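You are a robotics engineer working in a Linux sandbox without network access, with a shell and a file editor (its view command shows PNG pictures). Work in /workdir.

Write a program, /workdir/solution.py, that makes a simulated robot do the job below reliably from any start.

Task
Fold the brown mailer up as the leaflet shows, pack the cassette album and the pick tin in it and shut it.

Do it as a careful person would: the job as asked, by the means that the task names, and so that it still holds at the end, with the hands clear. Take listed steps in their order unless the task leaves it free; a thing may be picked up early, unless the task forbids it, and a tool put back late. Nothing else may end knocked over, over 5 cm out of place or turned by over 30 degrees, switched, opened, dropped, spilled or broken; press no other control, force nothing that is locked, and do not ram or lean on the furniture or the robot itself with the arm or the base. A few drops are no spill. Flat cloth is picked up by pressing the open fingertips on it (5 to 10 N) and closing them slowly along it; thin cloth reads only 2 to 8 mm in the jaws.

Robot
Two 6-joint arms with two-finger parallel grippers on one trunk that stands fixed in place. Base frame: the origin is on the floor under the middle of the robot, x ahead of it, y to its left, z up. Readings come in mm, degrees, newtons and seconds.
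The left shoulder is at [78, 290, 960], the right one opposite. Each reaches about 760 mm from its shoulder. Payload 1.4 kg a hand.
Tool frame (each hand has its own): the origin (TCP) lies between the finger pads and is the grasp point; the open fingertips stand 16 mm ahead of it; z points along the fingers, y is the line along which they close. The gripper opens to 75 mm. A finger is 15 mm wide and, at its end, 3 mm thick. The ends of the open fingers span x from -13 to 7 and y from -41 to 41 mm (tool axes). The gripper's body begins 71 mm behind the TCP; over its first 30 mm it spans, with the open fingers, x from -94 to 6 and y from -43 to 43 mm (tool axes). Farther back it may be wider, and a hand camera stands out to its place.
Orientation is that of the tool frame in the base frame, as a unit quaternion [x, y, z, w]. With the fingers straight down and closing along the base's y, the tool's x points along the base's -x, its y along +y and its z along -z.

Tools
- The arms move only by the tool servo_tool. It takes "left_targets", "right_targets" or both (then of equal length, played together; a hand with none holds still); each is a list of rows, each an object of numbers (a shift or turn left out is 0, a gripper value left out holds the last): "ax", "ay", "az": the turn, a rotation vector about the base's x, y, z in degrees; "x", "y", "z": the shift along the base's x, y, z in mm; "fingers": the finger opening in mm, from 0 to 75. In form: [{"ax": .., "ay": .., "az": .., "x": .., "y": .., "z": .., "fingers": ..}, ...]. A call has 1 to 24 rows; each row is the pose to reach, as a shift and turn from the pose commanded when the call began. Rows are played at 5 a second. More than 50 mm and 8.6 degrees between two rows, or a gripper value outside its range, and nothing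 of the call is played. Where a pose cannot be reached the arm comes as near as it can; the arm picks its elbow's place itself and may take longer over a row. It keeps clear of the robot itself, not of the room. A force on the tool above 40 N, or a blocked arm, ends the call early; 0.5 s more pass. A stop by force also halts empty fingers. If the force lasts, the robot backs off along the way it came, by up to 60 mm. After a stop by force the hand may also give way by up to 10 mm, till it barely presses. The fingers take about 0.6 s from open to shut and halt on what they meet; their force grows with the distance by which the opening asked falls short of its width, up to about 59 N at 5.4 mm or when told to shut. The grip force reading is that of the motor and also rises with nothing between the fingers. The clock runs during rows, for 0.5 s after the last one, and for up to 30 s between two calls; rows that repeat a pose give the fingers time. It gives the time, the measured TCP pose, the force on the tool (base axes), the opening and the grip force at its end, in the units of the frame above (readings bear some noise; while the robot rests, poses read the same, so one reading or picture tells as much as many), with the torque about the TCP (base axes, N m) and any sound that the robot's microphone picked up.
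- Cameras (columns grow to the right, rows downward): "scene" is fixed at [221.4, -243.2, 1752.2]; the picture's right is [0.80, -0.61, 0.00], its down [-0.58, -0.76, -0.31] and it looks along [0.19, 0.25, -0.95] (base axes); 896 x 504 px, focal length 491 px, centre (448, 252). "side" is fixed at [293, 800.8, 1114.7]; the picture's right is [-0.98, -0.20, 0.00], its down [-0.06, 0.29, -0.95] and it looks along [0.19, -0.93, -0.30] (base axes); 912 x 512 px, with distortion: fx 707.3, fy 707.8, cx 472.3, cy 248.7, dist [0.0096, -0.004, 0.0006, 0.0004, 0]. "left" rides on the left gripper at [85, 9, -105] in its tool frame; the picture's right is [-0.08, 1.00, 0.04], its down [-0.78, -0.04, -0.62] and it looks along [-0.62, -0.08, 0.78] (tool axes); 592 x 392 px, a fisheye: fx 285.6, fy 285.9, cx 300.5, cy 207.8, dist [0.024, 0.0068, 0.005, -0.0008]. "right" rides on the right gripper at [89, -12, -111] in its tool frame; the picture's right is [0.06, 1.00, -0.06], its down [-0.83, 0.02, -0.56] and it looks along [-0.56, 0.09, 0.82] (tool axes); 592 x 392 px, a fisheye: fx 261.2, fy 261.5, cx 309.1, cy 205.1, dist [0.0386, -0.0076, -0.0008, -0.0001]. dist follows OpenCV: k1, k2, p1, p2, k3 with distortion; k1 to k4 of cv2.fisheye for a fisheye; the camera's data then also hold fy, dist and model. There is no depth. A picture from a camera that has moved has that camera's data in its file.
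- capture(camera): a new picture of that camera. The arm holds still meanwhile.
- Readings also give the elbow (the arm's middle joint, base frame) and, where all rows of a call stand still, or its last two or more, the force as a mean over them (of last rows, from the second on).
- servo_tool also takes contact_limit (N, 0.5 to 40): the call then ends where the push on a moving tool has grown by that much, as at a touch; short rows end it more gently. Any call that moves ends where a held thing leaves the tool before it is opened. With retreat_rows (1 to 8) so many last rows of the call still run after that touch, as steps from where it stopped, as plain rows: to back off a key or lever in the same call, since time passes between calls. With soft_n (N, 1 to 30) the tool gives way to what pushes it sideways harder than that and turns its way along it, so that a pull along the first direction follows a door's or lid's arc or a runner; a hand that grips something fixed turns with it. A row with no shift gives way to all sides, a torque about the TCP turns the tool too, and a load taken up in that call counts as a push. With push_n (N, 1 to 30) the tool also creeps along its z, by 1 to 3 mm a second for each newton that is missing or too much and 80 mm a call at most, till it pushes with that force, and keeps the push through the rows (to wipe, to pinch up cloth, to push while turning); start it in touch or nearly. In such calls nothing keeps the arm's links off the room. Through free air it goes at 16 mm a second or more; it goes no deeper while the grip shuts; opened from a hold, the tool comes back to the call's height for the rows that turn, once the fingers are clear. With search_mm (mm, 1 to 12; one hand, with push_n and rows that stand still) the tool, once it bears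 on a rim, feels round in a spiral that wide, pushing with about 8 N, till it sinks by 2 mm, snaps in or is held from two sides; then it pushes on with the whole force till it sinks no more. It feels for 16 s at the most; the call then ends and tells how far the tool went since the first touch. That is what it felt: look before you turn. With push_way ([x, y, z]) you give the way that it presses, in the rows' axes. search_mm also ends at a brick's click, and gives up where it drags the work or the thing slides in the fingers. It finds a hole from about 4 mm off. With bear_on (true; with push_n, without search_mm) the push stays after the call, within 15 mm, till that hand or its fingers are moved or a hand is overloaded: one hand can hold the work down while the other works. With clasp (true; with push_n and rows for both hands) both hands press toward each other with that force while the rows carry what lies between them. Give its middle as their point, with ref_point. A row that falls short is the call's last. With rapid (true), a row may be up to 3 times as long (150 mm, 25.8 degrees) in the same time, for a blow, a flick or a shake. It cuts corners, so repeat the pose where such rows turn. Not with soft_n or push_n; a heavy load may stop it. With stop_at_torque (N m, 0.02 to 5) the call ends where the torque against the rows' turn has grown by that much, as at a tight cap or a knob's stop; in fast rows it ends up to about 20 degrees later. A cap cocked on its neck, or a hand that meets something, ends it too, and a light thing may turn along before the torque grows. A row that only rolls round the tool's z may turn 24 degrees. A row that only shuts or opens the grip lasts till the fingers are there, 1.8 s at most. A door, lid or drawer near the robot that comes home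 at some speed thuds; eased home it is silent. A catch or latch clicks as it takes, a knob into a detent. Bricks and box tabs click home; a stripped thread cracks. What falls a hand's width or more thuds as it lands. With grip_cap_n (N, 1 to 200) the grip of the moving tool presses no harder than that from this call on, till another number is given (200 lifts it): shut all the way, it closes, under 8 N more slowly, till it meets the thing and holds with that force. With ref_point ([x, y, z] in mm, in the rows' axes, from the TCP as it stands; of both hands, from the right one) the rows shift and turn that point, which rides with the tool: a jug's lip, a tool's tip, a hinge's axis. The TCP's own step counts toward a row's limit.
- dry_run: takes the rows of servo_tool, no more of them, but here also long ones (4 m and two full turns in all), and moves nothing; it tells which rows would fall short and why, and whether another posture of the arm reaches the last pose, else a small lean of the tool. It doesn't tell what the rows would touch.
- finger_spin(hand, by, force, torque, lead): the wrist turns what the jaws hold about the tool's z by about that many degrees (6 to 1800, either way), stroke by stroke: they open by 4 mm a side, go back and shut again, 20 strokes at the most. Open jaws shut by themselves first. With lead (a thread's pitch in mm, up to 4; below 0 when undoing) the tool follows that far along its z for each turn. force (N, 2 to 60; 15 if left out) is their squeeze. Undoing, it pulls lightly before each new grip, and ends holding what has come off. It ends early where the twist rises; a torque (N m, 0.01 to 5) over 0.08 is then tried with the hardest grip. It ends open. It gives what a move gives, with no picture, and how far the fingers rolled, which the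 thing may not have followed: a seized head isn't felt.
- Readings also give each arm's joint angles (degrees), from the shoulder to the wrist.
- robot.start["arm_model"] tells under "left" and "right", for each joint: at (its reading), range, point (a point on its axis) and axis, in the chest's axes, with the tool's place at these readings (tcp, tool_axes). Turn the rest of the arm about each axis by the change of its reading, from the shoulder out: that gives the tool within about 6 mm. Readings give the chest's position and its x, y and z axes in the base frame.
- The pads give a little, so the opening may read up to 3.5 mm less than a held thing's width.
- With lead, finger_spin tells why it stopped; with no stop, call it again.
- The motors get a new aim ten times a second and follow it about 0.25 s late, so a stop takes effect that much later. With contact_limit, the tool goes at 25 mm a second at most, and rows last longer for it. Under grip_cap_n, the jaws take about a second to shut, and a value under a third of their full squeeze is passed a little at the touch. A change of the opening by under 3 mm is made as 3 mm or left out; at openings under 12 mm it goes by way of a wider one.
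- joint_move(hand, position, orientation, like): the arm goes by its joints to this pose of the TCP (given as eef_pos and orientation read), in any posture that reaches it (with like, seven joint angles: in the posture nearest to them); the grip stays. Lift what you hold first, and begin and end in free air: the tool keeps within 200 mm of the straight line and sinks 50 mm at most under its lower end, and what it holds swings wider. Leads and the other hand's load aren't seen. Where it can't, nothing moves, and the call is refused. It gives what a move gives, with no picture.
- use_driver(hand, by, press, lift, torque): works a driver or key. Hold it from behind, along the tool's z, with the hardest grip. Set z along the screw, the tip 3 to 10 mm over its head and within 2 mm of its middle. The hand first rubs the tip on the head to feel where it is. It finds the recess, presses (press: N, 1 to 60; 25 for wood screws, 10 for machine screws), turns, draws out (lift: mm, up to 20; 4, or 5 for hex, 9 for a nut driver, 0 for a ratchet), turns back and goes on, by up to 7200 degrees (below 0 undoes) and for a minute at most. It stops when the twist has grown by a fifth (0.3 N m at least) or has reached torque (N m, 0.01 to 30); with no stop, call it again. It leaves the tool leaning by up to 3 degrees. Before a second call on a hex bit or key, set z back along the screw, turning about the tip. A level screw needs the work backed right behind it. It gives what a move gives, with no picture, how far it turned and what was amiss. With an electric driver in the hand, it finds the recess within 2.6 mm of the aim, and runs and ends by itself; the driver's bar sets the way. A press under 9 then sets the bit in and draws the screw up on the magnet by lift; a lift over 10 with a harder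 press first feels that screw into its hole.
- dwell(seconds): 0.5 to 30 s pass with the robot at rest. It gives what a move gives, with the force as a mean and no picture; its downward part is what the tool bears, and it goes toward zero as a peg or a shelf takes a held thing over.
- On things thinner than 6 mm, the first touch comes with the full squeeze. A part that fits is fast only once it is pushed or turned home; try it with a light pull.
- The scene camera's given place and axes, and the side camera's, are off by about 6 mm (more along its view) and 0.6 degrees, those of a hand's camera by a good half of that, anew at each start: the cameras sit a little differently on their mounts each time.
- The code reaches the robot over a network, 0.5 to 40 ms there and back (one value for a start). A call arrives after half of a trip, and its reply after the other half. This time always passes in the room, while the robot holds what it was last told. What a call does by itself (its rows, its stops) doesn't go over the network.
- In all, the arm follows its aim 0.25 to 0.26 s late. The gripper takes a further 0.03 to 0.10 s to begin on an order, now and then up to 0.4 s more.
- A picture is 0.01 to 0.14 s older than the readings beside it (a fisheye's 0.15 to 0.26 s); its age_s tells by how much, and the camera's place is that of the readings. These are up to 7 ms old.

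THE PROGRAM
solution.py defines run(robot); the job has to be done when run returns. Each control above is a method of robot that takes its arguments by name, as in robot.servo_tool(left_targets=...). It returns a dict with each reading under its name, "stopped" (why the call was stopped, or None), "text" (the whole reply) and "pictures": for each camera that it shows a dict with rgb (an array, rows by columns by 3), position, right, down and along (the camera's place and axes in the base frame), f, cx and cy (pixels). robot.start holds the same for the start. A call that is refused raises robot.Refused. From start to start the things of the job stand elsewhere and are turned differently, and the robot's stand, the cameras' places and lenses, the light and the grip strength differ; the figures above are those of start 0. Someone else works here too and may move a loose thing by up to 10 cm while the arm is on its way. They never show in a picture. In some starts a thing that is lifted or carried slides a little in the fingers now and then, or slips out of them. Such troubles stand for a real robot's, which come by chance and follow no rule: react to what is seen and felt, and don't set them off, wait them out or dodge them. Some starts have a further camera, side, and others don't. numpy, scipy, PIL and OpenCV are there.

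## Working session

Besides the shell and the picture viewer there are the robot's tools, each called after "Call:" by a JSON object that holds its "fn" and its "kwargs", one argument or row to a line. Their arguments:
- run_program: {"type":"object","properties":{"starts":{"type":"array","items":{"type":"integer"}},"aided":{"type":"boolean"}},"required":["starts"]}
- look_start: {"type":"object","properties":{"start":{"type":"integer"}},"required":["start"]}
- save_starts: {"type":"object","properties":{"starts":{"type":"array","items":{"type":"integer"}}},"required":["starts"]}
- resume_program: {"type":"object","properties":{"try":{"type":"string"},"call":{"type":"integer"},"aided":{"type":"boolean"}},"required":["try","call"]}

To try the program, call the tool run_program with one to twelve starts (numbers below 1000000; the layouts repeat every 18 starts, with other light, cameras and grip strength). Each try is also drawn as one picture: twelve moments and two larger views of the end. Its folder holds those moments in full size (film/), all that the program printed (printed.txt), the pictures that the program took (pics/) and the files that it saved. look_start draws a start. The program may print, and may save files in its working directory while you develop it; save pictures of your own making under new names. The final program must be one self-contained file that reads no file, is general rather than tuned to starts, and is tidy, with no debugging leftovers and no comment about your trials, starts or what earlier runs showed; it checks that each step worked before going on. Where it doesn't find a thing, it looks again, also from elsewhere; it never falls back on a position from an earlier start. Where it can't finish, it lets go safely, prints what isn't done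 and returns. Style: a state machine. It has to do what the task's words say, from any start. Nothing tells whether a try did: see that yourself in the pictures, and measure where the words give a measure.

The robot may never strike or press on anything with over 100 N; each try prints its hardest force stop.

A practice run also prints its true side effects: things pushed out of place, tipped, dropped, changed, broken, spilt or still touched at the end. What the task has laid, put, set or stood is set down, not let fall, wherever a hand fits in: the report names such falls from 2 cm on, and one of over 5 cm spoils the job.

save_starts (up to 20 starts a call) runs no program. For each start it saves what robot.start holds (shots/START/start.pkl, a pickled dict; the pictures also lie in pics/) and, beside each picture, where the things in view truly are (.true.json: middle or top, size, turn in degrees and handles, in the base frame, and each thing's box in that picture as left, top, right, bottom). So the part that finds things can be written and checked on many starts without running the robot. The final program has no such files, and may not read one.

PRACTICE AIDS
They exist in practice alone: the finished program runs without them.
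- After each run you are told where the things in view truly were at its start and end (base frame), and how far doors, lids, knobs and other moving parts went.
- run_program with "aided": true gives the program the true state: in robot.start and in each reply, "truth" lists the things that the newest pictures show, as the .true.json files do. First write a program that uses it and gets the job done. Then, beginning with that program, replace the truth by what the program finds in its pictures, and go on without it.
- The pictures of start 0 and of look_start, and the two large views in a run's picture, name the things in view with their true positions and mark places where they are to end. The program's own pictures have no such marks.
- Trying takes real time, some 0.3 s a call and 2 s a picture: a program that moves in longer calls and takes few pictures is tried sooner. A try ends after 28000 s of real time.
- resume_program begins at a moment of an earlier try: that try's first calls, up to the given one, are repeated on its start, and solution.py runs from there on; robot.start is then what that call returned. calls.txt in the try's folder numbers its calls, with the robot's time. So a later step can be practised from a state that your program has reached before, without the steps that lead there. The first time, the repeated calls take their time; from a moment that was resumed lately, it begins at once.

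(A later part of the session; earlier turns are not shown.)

```bash
cd /workdir && cat src/c_vision.py src/b_model.py
```

```text
# ---------------------------------------------------------------- pictures

DIRECTIONS = 8
FINGER_APEX = np.array([5.6, 1.6, 14.3])


def sample(image, pixels):
    pixels = np.asarray(pixels, np.float32)
    return cv2.remap(image, pixels[..., 0], pixels[..., 1], cv2.INTER_LINEAR, borderValue=0)


class View:
    """One picture with its lens. `joints` is given for a camera that rides on a hand."""

    def __init__(self, camera, picture, joints=None):
        self.camera, self.lens, self.joints = camera, picture, joints
        self.name = f"view {id(self)}"
        self.eye = np.array(picture["position"], float)
        self.axes = frame(picture["along"], picture["right"])
        if joints is not None:
            tcp, axes = forward(SIDE[camera], joints)[:2]
            self.eye, self.axes = (self.eye - tcp) @ axes, axes.T @ self.axes
        rgb = cv2.GaussianBlur(picture["rgb"].astype(np.float32), (0, 0), 0.7)
        self.colour = np.log(rgb + 6) @ np.float32([[0.4, 2, 0], [0.45, -2, -1.5], [0.15, 0, 1.5]])
        self.colour[..., 1:] = cv2.GaussianBlur(self.colour[..., 1:], (0, 0), 1.0)
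        light = cv2.morphologyEx(rgb.max(2), cv2.MORPH_CLOSE, np.ones((9, 9)))
        self.lit = cv2.erode((light > 0.35 * np.percentile(light, 75)).astype(np.float32), np.ones((5, 5)))

    def pose(self, values):
        """Where the camera truly is."""
        mount = values[self.camera + " camera"]
        eye, axes = self.eye + self.axes @ mount[:3], self.axes @ turn(mount[3:])
        if self.joints is None:
            return eye, axes
        tcp, tool = true_pose(self.camera, self.joints + values.get(self.name, 0), values)
        return tcp + tool @ eye, tool @ axes

    def project(self, pose, points):
        x, y, z = np.moveaxis((points - pose[0]) @ pose[1], -1, 0)
        lens, k = self.lens, self.lens.get("dist")
        if lens.get("model") == "fisheye":
            radius = np.hypot(x, y) + 1e-9
            angle = np.arctan2(radius, z)
            scale = angle * np.polyval([k[3], k[2], k[1], k[0], 1], np.minimum(angle, 1.5) ** 2) / radius
            x, y = x * scale, y * scale
        else:
            x, y = x / np.maximum(z, 1), y / np.maximum(z, 1)
            if k is not None:
                r = np.minimum(x * x + y * y, 2)
                scale = np.polyval([k[4], k[1], k[0], 1], r)
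                x, y = (x * scale + 2 * k[2] * x * y + k[3] * (r + 2 * x * x),
                        y * scale + 2 * k[3] * x * y + k[2] * (r + 2 * y * y))
        return np.stack([lens["f"] * x + lens["cx"], lens.get("fy", lens["f"]) * y + lens["cy"]], -1)

    def edge_maps(self, radius):
        """For each direction: how much more edge there is within the radius than round about."""
        gx, gy = (cv2.Sobel(self.colour, cv2.CV_32F, i, 1 - i, scale=1 / 8) for i in (1, 0))
        slopes = [np.linalg.norm(gx * cos(a) + gy * sin(a), axis=2) for a in np.arange(DIRECTIONS) * 180 / DIRECTIONS]
        disc = cv2.getStructuringElement(cv2.MORPH_ELLIPSE, (2 * radius + 1,) * 2)
        maps = []
        for i, along in enumerate(slopes):
            edge = np.maximum(slopes[i - DIRECTIONS // 2] - 1.5 * along - 0.006, 0).astype(np.float32)
            edge = cv2.GaussianBlur(cv2.dilate(edge / (edge + 0.03) * self.lit, disc), (0, 0), 0.5 + radius / 2)
            edge -= cv2.blur(edge, (31 + 4 * radius,) * 2) * self.lit
            edge[[0, -1]] = edge[:, [0, -1]] = 0
            maps.append(edge)
        return np.array(maps)

    def edge_scores(self, maps, pose, points, tangents):
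        pixels = self.project(pose, points)
        way = self.project(pose, points + tangents) - pixels
        direction = np.rint(np.arctan2(way[..., 1], way[..., 0]) * DIRECTIONS / np.pi).astype(int) % DIRECTIONS
        column, row = np.moveaxis(np.clip(np.rint(pixels), 0, np.array(maps.shape[:0:-1]) - 1).astype(int), -1, 0)
        return maps[direction, row, column]

    def match(self, values, lines, reach):
        """Finds the mailer's lines within reach of where they should be: numbers, pixels, normals."""
        pose = self.pose(values)
        points, outward, normals, kinds, _ = lines
        pixels = self.project(pose, points)
        along = unit(self.project(pose, points + np.cross(normals, outward)) - pixels)
        across = along[:, ::-1] * [1, -1]
        scale = ((self.project(pose, points + outward) - pixels) * across).sum(1)
        across *= np.sign(scale)[:, None]
        half = np.abs(((self.project(pose, points + normals * CARD / 2) - pixels) * across).sum(1))
        dark = (kinds != CUT) | ((((pose[0] - points) * outward).sum(1) > 0) & (half > 0.3))
        half = np.where(kinds == CUT, half, 2 * np.abs(scale))[:, None]
        steps = np.arange(-reach - 1, reach + 1.5, 0.5)

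        def read(image, offset):
            spots = pixels[:, None] + (steps + offset)[..., None] * across[:, None]
            return np.mean([sample(image, spots + k * along[:, None]) for k in (-3, -1, 1, 3)], 0)

        inside, outside = read(self.colour, -half - 1.5), read(self.colour, half + 1.5)
        middle = (read(self.colour, -half / 2) + read(self.colour, half / 2))[..., 0] / 2
        ridge = np.minimum(inside, outside)[..., 0] * 0.6 + (inside + outside)[..., 0] * 0.2 - middle
        step = np.linalg.norm(read(self.colour, half + 1) - read(self.colour, half - 1), axis=2) - 0.03
        strength = np.where(dark[:, None], ridge, step)
        liking = np.maximum(strength, 0) * np.exp(-0.7 * (steps / reach) ** 2)
        peaks = (strength[:, 1:-1] >= strength[:, :-2]) & (strength[:, 1:-1] > strength[:, 2:])
        i, k = np.arange(len(points)), (liking[:, 1:-1] * peaks).argmax(1) + 1
        before, best, after = strength[i, k - 1], strength[i, k], strength[i, k + 1]
        offset = steps[k] + 0.25 * (before - after) / (before - 2 * best + after - 1e-9)
        good = peaks[i, k - 1] & (best > 0.025) & (read(self.lit, 0 * half)[i, k] > 0.99)
        good &= ~hidden_by_mailer(values, pose[0], points)
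        if good.any():
            tint = inside[i, k, 1:]
            good &= np.linalg.norm(tint - np.median(tint[good], 0), axis=1) < 0.3
        return i[good], (pixels + across * offset[:, None])[good], across[good]

    def fingertips(self, opening):
        """The pixels of the two fingertips, which stand dark against the card."""
        light = cv2.resize(self.colour[..., 0], None, fx=4, fy=4, interpolation=cv2.INTER_CUBIC)
        found = []
        for s in (-1, 1):
            apex = FINGER_APEX * [1, s, 1] + [0, s * opening / 2, 0]
            pixel, root = self.project((self.eye, self.axes), np.array([apex, apex - [5, 0, 15]]))
            left, top = (4 * pixel - 100).astype(int)
            patch = light[top:top + 240, left:left + 200]
            dark = patch < np.log(np.exp(np.percentile(patch, [4, 60])).mean())
            _, labels, stats, _ = cv2.connectedComponentsWithStats(dark.astype(np.uint8))
            spots = (np.argwhere(labels == 1 + stats[1:, 4].argmax())[:, ::-1] + [left, top] - 1.5) / 4
            height = spots @ unit(pixel - root)
            found.append(spots[height > height.max() - 1.5].mean(0))
        return np.array(found)


class Belief:
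    """What is known of the arms, the cameras and the mailer: named values with their covariance."""

    def __init__(self):
        self.values, self.cov = {}, np.zeros((0, 0))
        self.random = np.random.default_rng(0)
        self.set("place", [375, 0, 0], [70, 100, 20])
        self.set("table", 740, 12)
        self.set("size", USUAL_SIZE, [5, 4, 3])
        for name in FOLDS:
            self.set(name, 0, 0)
        for camera in ("scene", "side"):
            self.set(camera + " camera", np.zeros(6), [6, 6, 12, 0.6, 0.6, 0.6])
        for hand in HANDS:
            self.set(hand + " camera", np.zeros(6), [4, 4, 6, 0.4, 0.4, 0.4])
            self.set(hand + " joints", [0] * 6 + [0, 0.25, 0, 0.6, 1, 0.4] + [0] * 6,
                     [0.8, 0.8, 0.8, 2.5, 2.5, 3] + [0, 0.2, 0.3, 0.5, 0.5, 0.5] + [10, 6, 5, 0.4, 0.5, 0])

    def __getitem__(self, name):
        value = self.values[name]
        return value[0] if len(value) == 1 else value

    def slots(self, *names):
        owners = np.array([name for name, value in self.values.items() for _ in value])
        return np.concatenate([np.flatnonzero(owners == name) for name in names])

    def drop(self, name):
        if name in self.values:
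            slots = self.slots(name)
            self.cov = np.delete(np.delete(self.cov, slots, 0), slots, 1)
            del self.values[name]

    def set(self, name, value, spread):
        self.drop(name)
        self.values[name] = np.array(value, float, ndmin=1)
        self.cov = np.pad(self.cov, (0, len(self.values[name])))
        self.doubt(name, spread)

    def doubt(self, name, spread):
        slots = self.slots(name)
        self.cov[slots, slots] += np.square(spread)

    def spread(self, name):
        return np.sqrt(np.diag(self.cov)[self.slots(name)])

    def moved(self, change):
        ends = np.cumsum([len(value) for value in self.values.values()])
        return {name: value + change[end - len(value):end] for (name, value), end in zip(self.values.items(), ends)}

    def slopes(self, function, names):
        """A function's value, and its derivatives by those of the named values that are in doubt."""
        value = function(self.values)
        slopes = np.zeros(value.shape + (len(self.cov),))
        for slot in self.slots(*names):
            if self.cov[slot, slot] > 0:
                slopes[..., slot] = (function(self.moved(0.01 * (np.arange(len(self.cov)) == slot))) - value) / 0.01
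        return value, slopes

    def seen_from(self, view, points, slopes):
        """Points of the room and their derivatives, in a camera's axes."""
        names = [name for name in (view.camera + " camera", view.camera + " joints", view.name) if name in self.values]
        pose, pose_slopes = self.slopes(lambda values: np.vstack(view.pose(values)), names)
        return ((points - pose[0]) @ pose[1:],
                pose[1:].T @ (slopes - pose_slopes[0]) + np.tensordot(points - pose[0], pose_slopes[1:], 1))

    def weigh(self, slopes, misses, noise, done):
        """The change that best explains the misses, outliers apart, and the covariance after it."""
        change = np.zeros(len(self.cov))
        for _ in range(5):
            weighted = slopes.T / (4 * (noise ** 2 + (misses - slopes @ change) ** 2))
            cov = np.linalg.solve(np.eye(len(change)) + self.cov @ (weighted @ slopes), self.cov)
            change = cov @ (weighted @ (misses + slopes @ done)) - done
        return change, (cov + cov.T) / 2

    def learn_fingertips(self, view, opening):
        def pixels(values):
            mount = values[view.camera + " camera"]
            tips = np.array([FINGER_APEX * [1, s, 1] + [0, s * opening / 2, 0] for s in (-1, 1)])
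            return view.project((view.eye + view.axes @ mount[:3], view.axes @ turn(mount[3:])), tips).ravel()

        expected, slopes = self.slopes(pixels, [view.camera + " camera"])
        misses = view.fingertips(opening).ravel() - expected
        if np.abs(misses[:2] - misses[2:]).max() < 14:
            gain = self.cov @ slopes.T @ np.linalg.inv(slopes @ self.cov @ slopes.T + np.eye(4))
            self.values, self.cov = self.moved(gain @ misses), self.cov - gain @ slopes @ self.cov

    def search(self, view, radii, count=2500):
        """Tries many states drawn from the belief, ever more closely, and takes the one that fits the edges best."""
        level = (np.zeros(3), np.eye(3))
        strengths, ways = np.linalg.eigh(self.cov)
        root = ways * np.sqrt(np.maximum(strengths, 0))
        points, outward, normals, kinds, _ = mailer_lines(self.values)
        eye, axes = view.pose(self.values)
        use = (kinds != CREASE) & ~hidden_by_mailer(self.values, eye, points)
        points, slopes = self.seen_from(view, *self.slopes(lambda v: mailer_lines(v)[0][use], SHAPE))
        tangents = np.cross(normals, outward)[use] @ axes
        slopes = slopes @ root
        angular = np.cross(slopes, (points / (points ** 2).sum(1)[:, None])[..., None], axis=1) * view.lens["f"]
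        _, sizes, modes = np.linalg.svd(angular.reshape(-1, len(root)) / np.sqrt(len(points)), full_matrices=False)
        sizes, modes = sizes[:12], modes[:12]
        slopes = (slopes @ modes.T).astype(np.float32)
        draws = self.random.normal(size=(count, 12)) * 1.2 * np.minimum(1, sizes / radii[0])
        for radius in radii:
            maps = view.edge_maps(radius)
            for _ in range(2):
                draws[-1] = 0
                scores = view.edge_scores(maps, level, points + np.tensordot(draws, slopes, (1, 2)), tangents).sum(1)
                order = np.argsort(0.15 * (draws ** 2).sum(1) - scores)
                best = draws[order[:40]]
                jitter = self.random.normal(size=(960, 12)) * np.minimum(0.4, 0.5 * radius / (sizes + 1e-9))
                draws = np.vstack([best, np.repeat(best, 24, 0) + jitter])
        change = root @ modes.T @ best[0]
        self.values = self.moved(change)
        return change

    def refine(self, views, reaches, done=0):
        """Fits all values to the lines in the views. Gives the numbers of the points that agree, view by view."""
        done = done + np.zeros(len(self.cov))
        level = (np.zeros(3), np.eye(3))
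        for reach in reaches:
            lines = mailer_lines(self.values)
            points, point_slopes = self.slopes(lambda values: mailer_lines(values)[0], SHAPE)
            slopes, misses, agreeing = [], [], []
            for view in views:
                numbers, pixels, across = view.match(self.values, lines, reach)
                seen, seen_slopes = self.seen_from(view, points[numbers], point_slopes[numbers])
                expected = view.project(level, seen)
                lens = ((view.project(level, seen[:, None] + 0.01 * np.eye(3)) - expected[:, None]) * across[:, None]).sum(2)
                slopes.append(np.einsum("ij,ijk->ik", lens / 0.01, seen_slopes))
                misses.append(((pixels - expected) * across).sum(1))
                agreeing.append(numbers[np.abs(misses[-1]) < 1.2])
            change, cov = self.weigh(np.vstack(slopes), np.concatenate(misses), max(0.6, reach / 5), done)
            self.values, done = self.moved(change), done + change
        self.cov = cov
        return agreeing

    def fit(self, views):
        """Takes in the views one by one. Gives how many points of the mailer agree with them."""
        count = 0
        for view in views:
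            if view.camera in HANDS:
                self.set(view.name, np.zeros(6), PLAY)
            count += len(self.refine([view], (6, 3, 2), self.search(view, (8, 4, 2)))[0])
            self.drop(view.name)
        return count

    def scan(self, views, names, angles):
        """How many points of the panels beyond these creases agree with the views, at each of these angles."""
        counts = []
        for angle in angles:
            values = {**self.values, **{name: np.array([angle]) for name in names}}
            lines = mailer_lines(values)
            moving = np.abs(lines[0] - mailer_lines({**values, names[0]: np.array([angle + 10])})[0]).max(1) > 0.5
            counts.append(sum(moving[view.match(values, lines, 2)[0]].sum() for view in views))
        return np.array(counts)


SHAPE = ["place", "table", "size"] + FOLDS
PLAY = [0.12, 0.12, 0.15, 0.25, 0.25, 0.25]


# ---------------------------------------------------------------- the mailer
# Its own axes: u from the front wall toward the lid, v to the left, z up from the table.

CARD = 3.0
RIM = 6.6
CUT, CREASE, SLOT = range(3)


class Panel:
    """A panel of the flat blank. Its outline begins and ends on its crease."""

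    def __init__(self, parent, outline, bare=()):
        self.parent = parent
        self.outline = np.array(outline, float)
        self.bare = bare
        along = unit(self.outline[-1] - self.outline[0])
        away = self.outline.mean(0) - self.outline[0]
        self.out = np.append(unit(away - along * (away @ along)), 0)
        self.axis = np.cross(self.out, UP)
        self.pivot = np.append((self.outline[0] + self.outline[-1]) / 2, CARD / 2)


def cut_blank(size):
    """The panels of a blank with this half length, half width and wall height."""
    a, b, h = size
    ear, top, wing = a - 3.3, b + h - 1, a - 11
    ear_end, lid_end, rim, end = ear + 0.92 * b, top + 2 * b - 5, a + h + RIM, a + 2 * h + 2.5
    flap = 0.83 * h
    tuck = [(lid_end, wing - 2), (lid_end + 0.6 * flap, wing - 2), (lid_end + 0.88 * flap, wing - 7.5),
            (lid_end + flap, wing - 20)]
    panels = {
        "base": Panel(None, [(-b, a), (b, a), (b, -a), (-b, -a)], (0, 1, 2)),
        "front": Panel("base", [(-b, ear), (-top, ear), (-top, 12), (-top, -12), (-top, -ear), (-b, -ear)], (0, 2, 4)),
        "back": Panel("base", [(b, ear), (top, ear), (top, -ear), (b, -ear)], (0, 1, 2)),
        "lid": Panel("back", [(top, wing), (lid_end, wing), (lid_end, -wing), (top, -wing)], (0, 1, 2)),
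        "tuck": Panel("lid", tuck + [(u, -v) for u, v in tuck[::-1]]),
    }
    ear_shape = np.array([(b + 3, ear), (b + 3, ear_end - 4), (b + 7, ear_end), (b + 0.68 * h, ear_end),
                          (top - 3.5, ear + 0.55 * b), (top - 2, ear)])
    wing_shape = np.array([(top + 3, wing), (top + 0.1 * h, wing + 0.26 * flap), (top + 0.25 * h, wing + 0.54 * flap),
                           (top + 0.49 * h, wing + 0.79 * flap), (top + 0.83 * h, wing + flap),
                           (lid_end - 0.45 * h, wing + flap), (lid_end - 0.14 * h, wing)])
    outer_shape = np.array([(-b - 1.5, a), (-b - 1.5, a + h), (b + 1.5, a + h), (b + 1.5, a)])
    rim_shape = np.array([(2.5 - b, a + h), (2.5 - b, rim), (b - 2.5, rim), (b - 2.5, a + h)])
    inner_shape = np.array([(2.5 - b, rim), (5 - b, end), (12 - 0.52 * b, end), (0.52 * b - 12, end),
                            (b - 5, end), (b - 2.5, rim)])
    for hand, s in SIDE.items():
        panels[hand + " front ear"] = Panel("front", ear_shape * [-1, s])
        panels[hand + " back ear"] = Panel("back", ear_shape * [1, s])
        panels[hand + " wing"] = Panel("lid", wing_shape * [1, s])
        panels[hand + " outer"] = Panel("base", outer_shape * [1, s], (1,))
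        panels[hand + " rim"] = Panel(hand + " outer", rim_shape * [1, s], (0, 1, 2))
        panels[hand + " inner"] = Panel(hand + " rim", inner_shape * [1, s], (1, 3))
    return panels


USUAL_SIZE = np.array([96.0, 59.0, 57.5])
USUAL_BLANK = cut_blank(USUAL_SIZE)
FOLDS = list(USUAL_BLANK)[1:]


def place_panels(values):
    """The panels, and for each the turn and shift that take it from the flat blank into the room."""
    panels = cut_blank(values["size"])
    places = {"base": (rot("z", values["place"][2]), np.append(values["place"][:2], values["table"]))}
    for name in FOLDS:
        panel = panels[name]
        axes, origin = places[panel.parent]
        folded = axes @ turn(panel.axis * values[name])
        places[name] = (folded, origin + (axes - folded) @ panel.pivot)
    return panels, places


def mailer_lines(values):
    """Points along cuts, creases and slots: place, outward way, face normal, kind and panel."""
    panels, places = place_panels(values)
    a, b, _ = values["size"]
    points, outward, normals, kinds, owners = [], [], [], [], []
    for number, (name, panel) in enumerate(panels.items()):
        corners, usual = panel.outline, USUAL_BLANK[name].outline
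        lines = [(corners[i], corners[i + 1], CUT, np.hypot(*(usual[i] - usual[i + 1])) // 7)
                 for i in range(len(corners) - 1) if i not in panel.bare]
        if panel.parent:
            lines.append((corners[-1], corners[0], CREASE, np.hypot(*(usual[0] - usual[-1])) // 10))
        else:
            lines += [(np.array([u - 9, v]), np.array([u + 9, v]), SLOT, 4)
                      for u in (-0.52 * b, 0.52 * b) for v in (RIM - a, a - RIM)]
        axes, origin = places[name]
        for start, end, kind, count in lines:
            count = int(count)
            way = end - start
            out = np.array([way[1], -way[0]]) / np.hypot(*way)
            out *= np.sign(out @ (start - corners.mean(0)))
            flat = start + np.outer((np.arange(count) + 0.5) / max(count, 1), way)
            points.append(origin + flat @ axes[:, :2].T + axes[:, 2] * CARD / 2)
            outward += [axes[:, :2] @ out] * count
            normals += [axes[:, 2]] * count
            kinds += [kind] * count
            owners += [number] * count
    return np.vstack(points), np.array(outward), np.array(normals), np.array(kinds), np.array(owners)


def hidden_by_mailer(values, eye, points):
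    """Which points have a panel between them and the eye."""
    panels, places = place_panels(values)
    hidden = np.zeros(len(points), bool)
    for name, panel in panels.items():
        axes, origin = places[name]
        start, way = (points - origin) @ axes, unit(eye - points) @ axes
        depth = CARD / 2 - start[:, 2]
        distance = depth / (way[:, 2] + 1e-9)
        hit = (start + way * distance[:, None])[:, None, :2] - panel.outline
        sides = unit(np.roll(panel.outline, -1, 0) - panel.outline)
        inside = hit[..., 0] * sides[:, 1] - hit[..., 1] * sides[:, 0]
        hidden |= (distance > 0) & (np.abs(depth) > 1) & ((inside.min(1) > -1) | (inside.max(1) < 1))
    return hidden


# ---------------------------------------------------------------- the things to pack

THINGS = {"cassette": (110.0, 17, 70), "tin": (60.0, 40, 16)}      # usual length, width and height


def block_lines(values, name):
    """Points along the edges of a thing's block: place, the way along the edge, and the normals of its two faces."""
    (x, y, yaw), size = values[name], values[name + " size"]
    axes, rows = rot("z", yaw).T, []
    for k, count in enumerate(np.array(THINGS[name]) // 6):
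        along, one, other = np.roll(np.eye(3), -k, 0)
        rows += [(share * along + s * one + t * other, along, s * one, t * other)
                 for share in np.linspace(-0.75, 0.75, int(count)) for s in (-1, 1) for t in (-1, 1)]
    points, *ways = np.swapaxes(rows, 0, 1)
    return [(points + UP) * size / 2 @ axes + np.append([x, y], values["table"]), *(way @ axes for way in ways)]
```

```bash
cd /workdir && cat src/a_geometry.py src/d_motion.py
```

```text
import re

import cv2
import numpy as np
from scipy.spatial.distance import cdist
from scipy.spatial.transform import Rotation

HANDS = ("left", "right")
SIDE = {"left": 1, "right": -1}
OTHER = {"left": "right", "right": "left"}
UP = np.array([0.0, 0.0, 1.0])


class Failed(Exception):
    """A step did not have the effect that it should have."""


# ---------------------------------------------------------------- geometry

def sin(degrees):
    return np.sin(np.radians(degrees))


def cos(degrees):
    return np.cos(np.radians(degrees))


def atan(y, x):
    return np.degrees(np.arctan2(y, x))


def unit(v):
    v = np.asarray(v, float)
    return v / (np.linalg.norm(v, axis=-1, keepdims=True) + 1e-12)


def rot(axis, degrees):
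    c, s = cos(degrees), sin(degrees)
    if axis == "x":
        return np.array([[1, 0, 0], [0, c, -s], [0, s, c]])
    if axis == "y":
        return np.array([[c, 0, s], [0, 1, 0], [-s, 0, c]])
    return np.array([[c, -s, 0], [s, c, 0], [0, 0, 1]])


def turn(vector):
    """The matrix of a rotation vector in degrees."""
    return Rotation.from_rotvec(np.radians(vector)).as_matrix()


def turn_vector(matrix):
    return np.degrees(Rotation.from_matrix(matrix).as_rotvec())


def frame(z, x):
    """Axes with the given z, and an x as near as can be to the given one."""
    z = unit(z)
    x = unit(np.asarray(x, float) - z * np.dot(x, z))
    return np.column_stack([x, np.cross(z, x), z])


# ---------------------------------------------------------------- the arms

JOINT_RANGE = np.array([[-148, 173], [-88, 118], [2, 175], [-88, 88], [2, 178], [-118, 118]])
STIFFNESS = np.array([330, 350, 330, 17, 16, 10.0])             # N m per radian
FRICTION_LAG = np.array([0.15, 0.27, 0.27, 0.42, 0.45, 0.45])   # degrees
WORK_MIDDLE = np.array([380.0, 0, 780])
WRIST_TO_TCP = np.array([44, 0, 166.9])
UPPER_ARM, FOREARM, WRIST_LINK, ELBOW_BEND = 264.0, 252.24, 73.9, 13.76
FINGER_BALLS = [(0, 2, 9, 7), (-6, 4, -8, 12), (-16, 6, -36, 20)]
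BODY_BALLS = [(x, y, -90, 32) for x in (-68, -18) for y in (-20, 20)] + [
    (-60, 0, -62, 26), (-44, 0, -130, 32), (88, 0, -112, 28), (40, 0, -132, 15)]


def forward(side, q):
    """TCP, tool axes, and each joint's point and axis."""
    point, axes = np.array([60.0, side * 300, 960]), np.eye(3)
    chain = (("z", -side, 0, (20, 0, 0)), ("y", 1, 0, (0, 0, UPPER_ARM)), ("y", 1, 0, (-60, 0, 245)),
             ("y", 1, 0, (0, 0, WRIST_LINK)), ("x", -side, 90, (0, 0, 0)), ("z", -side, 0, WRIST_TO_TCP))
    points, spins = [], []
    for angle, (axis, sign, zero, link) in zip(q, chain):
        points.append(point)
        spins.append(sign * axes[:, "xyz".index(axis)])
        axes = axes @ rot(axis, sign * (angle - zero))
        point = point + axes @ link
    return point, axes, np.array(points), np.array(spins)


def inverse(side, tcp, axes):
    """Joint angles for a tool pose, and how far the nearest limit is."""
    wrist = tcp - axes @ WRIST_TO_TCP - [60, side * 300, 960]
    yaw = atan(wrist[1], wrist[0])
    rest = rot("z", -yaw) @ axes
    pitch = atan(rest[0, 2], rest[2, 2]) % 360
    rest = rot("y", -pitch) @ rest
    swing = atan(-rest[1, 2], rest[2, 2])
    rest = rot("x", -swing) @ rest
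    out = np.hypot(wrist[0], wrist[1]) - 20 - WRIST_LINK * sin(pitch)
    up = wrist[2] - WRIST_LINK * cos(pitch)
    span = np.hypot(out, up)
    elbow = np.degrees(np.arccos(np.clip(
        (span ** 2 - UPPER_ARM ** 2 - FOREARM ** 2) / (2 * UPPER_ARM * FOREARM), -1, 1)))
    shoulder = atan(out, up) - atan(FOREARM * sin(elbow), UPPER_ARM + FOREARM * cos(elbow))
    q = np.array([-side * yaw, shoulder, elbow + ELBOW_BEND, pitch - shoulder - elbow - ELBOW_BEND,
                  90 - side * swing, -side * atan(rest[1, 0], rest[0, 0])])
    return q, min(np.min(q - JOINT_RANGE[:, 0]), np.min(JOINT_RANGE[:, 1] - q), UPPER_ARM + FOREARM - span)


def levers(side, q, at):
    """How a point of the tool moves with each joint, in metres per radian."""
    tcp, axes, points, spins = forward(side, q)
    return np.cross(spins, tcp + axes @ at - points) / 1000


def beam_clearance(side, q):
    """How far camera, hand and wrist are from the beam that carries the arms."""
    tcp, axes, points, _ = forward(side, q)
    balls = np.array([tcp + axes @ [95, 0, -123], tcp + axes @ [-64, 0, -39], points[3], points[4]])
    beyond = np.maximum([balls[:, 0] - 135, np.abs(balls[:, 2] - 823) - 24], 0)
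    return np.min(np.hypot(*beyond) - [42, 104, 82, 62])


def between(side, first, last, share):
    """Joint angles on the straight way of the TCP from one posture to another, and how far the nearest limit is."""
    start, end = forward(side, first)[0], forward(side, last)[0]
    return inverse(side, start + share * (end - start), forward(side, first + share * (last - first))[1])


def joint_error(hand, q, values):
    """By how much the joints differ from their readings: an offset, and sag under the arm's weight."""
    error = values[hand + " joints"]
    return error[:6] - 5 * error[6:12] * levers(SIDE[hand], q, (0, 0, -100))[:, 2]


def true_pose(hand, readings, values):
    """Where the tool truly is at these joint readings."""
    shift, lean = values[hand + " joints"][12:15], turn(values[hand + " joints"][15:])
    tcp, axes = forward(SIDE[hand], readings + joint_error(hand, readings, values))[:2]
    return WORK_MIDDLE + shift + lean @ (tcp - WORK_MIDDLE), lean @ axes


def readings_for(hand, tcp, axes, values):
    """The joint readings at which the tool truly has this pose, and how far the nearest limit is."""
    shift, lean = values[hand + " joints"][12:15], turn(values[hand + " joints"][15:])
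    q, margin = inverse(SIDE[hand], WORK_MIDDLE + (tcp - WORK_MIDDLE - shift) @ lean, lean.T @ axes)
    return q - joint_error(hand, q, values), min(margin, beam_clearance(SIDE[hand], q) / 2)


def hand_balls(hand, readings, opening, values, load=0):
    """Middles and radii of balls that fill the fingers, the hand with its camera, the wrist, and a load so long."""
    tcp, axes = true_pose(hand, readings, values)
    read, _, points, spins = forward(SIDE[hand], readings)
    balls = np.array([(x, s * (opening / 2 + y), z, r) for x, y, z, r in FINGER_BALLS for s in (-1, 1)] + BODY_BALLS
                     + [(s * load / 4, 0, 15 + load / 12, load / 3) for s in (-1, 1) if load])
    wrist = tcp - read + [points[3], points[4], points[4] + 70 * spins[4], 0.75 * points[3] + 0.25 * points[2]]
    return np.vstack([tcp + balls[:, :3] @ axes.T, wrist]), np.append(balls[:, 3], [42, 38, 38, 40])


# ---------------------------------------------------------------- moving

TIP = np.array([2.0, 0, 15.5])      # between the fingertips, in the tool's axes
NARROW, WIDE = 3, 75                # finger openings
ROW_KEYS = ("x", "y", "z", "ax", "ay", "az", "fingers")


def pointing(ahead=0, inward=0, roll=0):
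    """Axes of the left tool. It points down, leaning ahead (u) and inward (-v) by these angles. At roll 0 the
    fingers close along v with the camera in front; at roll 90 they close along u with the camera outside."""
    return rot("y", -ahead) @ rot("x", -inward) @ rot("z", -roll) @ np.diag([-1.0, 1, -1])


class Way:
    """A waypoint in the mailer's axes, written for the left hand; the right hand takes its mirror image.
    `finger` (-1, 1) puts that fingertip, not the middle, at the point; `force` is what the hand presses with."""

    def __init__(self, point, axes, opening=NARROW, finger=0, force=(0, 0, 0)):
        self.axes, self.opening, self.force = axes, opening, np.array(force, float)
        self.contact = TIP + [0, finger * opening / 2, 0]
        self.tip = np.array(point, float) + axes @ (TIP - self.contact)

    def shifted(self, u=0, v=0, z=0):
        return Way(self.tip + [u, v, z], self.axes, self.opening)

    def back(self, distance):
        return self.shifted(*(-distance * self.axes[:, 2]))

    def pressing(self, u=0, v=0, z=0):
        return Way(self.tip, self.axes, self.opening, force=(u, v, z))


def route_length(ways):
    return np.linalg.norm(np.diff([way.tip for way in ways], axis=0), axis=1).sum()


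def mirror(hand):
    return np.diag([1.0, SIDE[hand], 1])


class Arms:
    """Plays waypoints on the arms, making up for their errors, their softness and their friction."""

    def __init__(self, robot, belief):
        self.robot, self.belief, self.readings = robot, belief, robot.start
        self.sent, self.aim, self.bend, self.lead, self.opening = {}, {}, {}, {}, {}
        self.halted, self.sounds = False, ""
        for hand in HANDS:
            self.start_afresh(hand)

    def start_afresh(self, hand):
        self.sent[hand] = self.aim[hand] = self.joints(hand)
        self.bend[hand] = self.lead[hand] = np.zeros(6)
        self.opening[hand] = float(np.clip(self.readings[hand + "_finger_gap"], 0, WIDE))

    def command(self, hand):
        return self.aim[hand] + self.lead[hand] + self.bend[hand]

    def joints(self, hand):
        axes = Rotation.from_quat(self.readings[hand + "_orientation"]).as_matrix()
        return inverse(SIDE[hand], np.array(self.readings[hand + "_eef_pos"]), axes)[0]

    def mailer_axes(self, hand):
        x, y, yaw = self.belief["place"]
        return np.array([x, y, self.belief["table"]]), rot("z", yaw) @ mirror(hand)

    def from_room(self, hand, point, axes):
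        origin, mailer = self.mailer_axes(hand)
        return (point - origin) @ mailer, mailer.T @ axes @ mirror(hand)

    def tip(self, hand):
        """Where the fingertips and the tool's axes are, in the mailer's axes."""
        tcp, axes = true_pose(hand, self.joints(hand), self.belief.values)
        return self.from_room(hand, tcp + axes @ TIP, axes)

    def force(self, hand):
        force = self.readings.get(hand + "_mean force", self.readings[hand + "_wrist_force"])
        return np.array(force) @ self.mailer_axes(hand)[1]

    def solve(self, hand, way):
        origin, mailer = self.mailer_axes(hand)
        tcp = origin + mailer @ (way.tip - way.axes @ TIP)
        return readings_for(hand, tcp, mailer @ way.axes @ mirror(hand), self.belief.values)

    def margin(self, hand, ways):
        return min(self.solve(hand, way)[1] for way in ways)

    def crowding(self, hand, ways, obstacles, load):
        """How badly a route comes near these points, the other hand and the ends of the arm's reach."""
        side, other, values, total = SIDE[hand], OTHER[hand], self.belief.values, 0
        middles, sizes = hand_balls(other, self.joints(other), self.opening[other], values)
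        obstacles, sizes = np.vstack([middles, obstacles]), np.pad(sizes + 10, (0, len(obstacles)))
        postures = [self.solve(hand, way)[0] for way in ways]
        for start, end, first, last in zip(ways, ways[1:], postures, postures[1:]):
            length = np.linalg.norm(end.tip - start.tip) + np.abs(last - first).max()
            count = int(length / 20) + 1
            for share in (np.arange(count) + 0.5) / count:
                q, margin = between(side, first, last, share)
                balls, radii = hand_balls(hand, q, start.opening + share * (end.opening - start.opening), values, load)
                room = min((cdist(balls, obstacles) - radii[:, None] - sizes).min() - 20, 10 * (margin - 3), beam_clearance(side, q))
                total += length / count * (1 + min(room, 0) ** 2 / 10)
        return total

    def stretch(self, hand, way):
        """The straight stretch from the present aim to a waypoint: its length, its turn, and a function along it."""
        side, first, last = SIDE[hand], self.aim[hand], self.solve(hand, way)[0]
        torques = levers(side, last, mirror(hand) @ way.contact) @ self.mailer_axes(hand)[1] @ way.force
        bends = self.bend[hand], np.degrees(torques / STIFFNESS)
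        openings = self.opening[hand], way.opening
        poses = [forward(side, first + share * (last - first))[:2] for share in np.linspace(0, 1, 5)]
        swing = 4 * max(np.linalg.norm(turn_vector(a[1].T @ b[1])) for a, b in zip(poses, poses[1:]))

        def advance(share):
            q = between(side, first, last, share)[0]
            self.lead[hand] = np.clip(self.lead[hand] + 2 * (q - self.aim[hand]), -FRICTION_LAG, FRICTION_LAG)
            self.aim[hand], self.bend[hand] = q, bends[0] + share * (bends[1] - bends[0])
            self.opening[hand] = openings[0] + share * (openings[1] - openings[0])
            return self.command(hand), self.opening[hand]

        length = max(np.linalg.norm(poses[-1][0] - poses[0][0]), 3 * np.abs(bends[1] - bends[0]).max(),
                     abs(openings[1] - openings[0]) / 2)
        return length, swing + np.linalg.norm(bends[1] - bends[0]), advance

    def move(self, paths, step=35, hold=0):
        """Goes through each hand's waypoints, by `step` mm a row at most, then stands for `hold` rows."""
        rows = {hand: [] for hand in paths}
        for i in range(max(map(len, paths.values()))):
            stretches = {hand: self.stretch(hand, path[min(i, len(path) - 1)]) for hand, path in paths.items()}
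            count = int(max(max(length / step, swing / 6.5) for length, swing, _ in stretches.values())) + 1
            for hand, (_, _, advance) in stretches.items():
                rows[hand] += [advance((k + 1) / count) for k in range(count)]
        rows = {hand: row + row[-1:] * hold for hand, row in rows.items()}
        for _ in range(12):
            lead_in = (1 / 3, 2 / 3) if self.halted else ()
            rows = {hand: [(self.sent[hand] + share * (row[0][0] - self.sent[hand]), row[0][1]) for share in lead_in] + row
                    for hand, row in rows.items()}
            played = max(self.play({hand: row[:24] for hand, row in rows.items()}), len(lead_in) + 1)
            rows = {hand: row[played:] for hand, row in rows.items()}
            if not any(rows.values()):
                return
        raise Failed("a move is out of reach")

    def settle(self, hand):
        """Takes the pose of the free, resting arm for the one that it was sent to, so that the next move makes up the rest."""
        self.aim[hand] = self.joints(hand)
        self.sent[hand] = self.aim[hand] + self.lead[hand]

    def grip(self, hand, opening, force=200):
        self.opening[hand] = opening
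        self.play({hand: [(self.command(hand), opening)] * 3}, grip_cap_n=force)
        return self.readings[hand + "_finger_gap"]

    def play(self, rows, **options):
        """Plays rows of joint angles and openings in one call. Gives how many of them were played."""
        targets, count, before = {}, len(next(iter(rows.values()))), dict(self.sent)
        for hand in HANDS:
            start, start_axes = forward(SIDE[hand], self.sent[hand])[:2]
            for q, opening in rows.get(hand, [(self.command(hand), 0)] * count * self.halted):
                tcp, axes = forward(SIDE[hand], q)[:2]
                numbers = [*(tcp - start), *turn_vector(axes @ start_axes.T)] + [min(max(opening, 0), WIDE)] * (hand in rows)
                targets.setdefault(hand + "_targets", []).append(dict(zip(ROW_KEYS, map(float, numbers))))
                self.sent[hand] = q
        try:
            self.readings = self.robot.servo_tool(**targets, **options)
        except self.robot.Refused as refusal:
            self.sent = before
            raise Failed(f"a move was refused: {refusal}")
        stop, short = self.readings["stopped"], re.search(r"out of reach.*?row (\d+)", self.readings["text"])
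        self.halted, self.sounds = bool(stop or short), self.sounds + (self.readings.get("heard") or "")
        if stop:
            self.sent = {hand: self.joints(hand) for hand in HANDS}
            if "left the tool" in stop:
                return int(re.search(r"row (\d+)", stop + " row 24")[1])
            for hand in rows:
                self.start_afresh(hand)
            raise Failed(f"a move was stopped: {stop}")
        if short:
            self.sent.update({hand: self.joints(hand) + self.lead[hand] + self.bend[hand] for hand in rows})
            return int(short[1])
        return count
```

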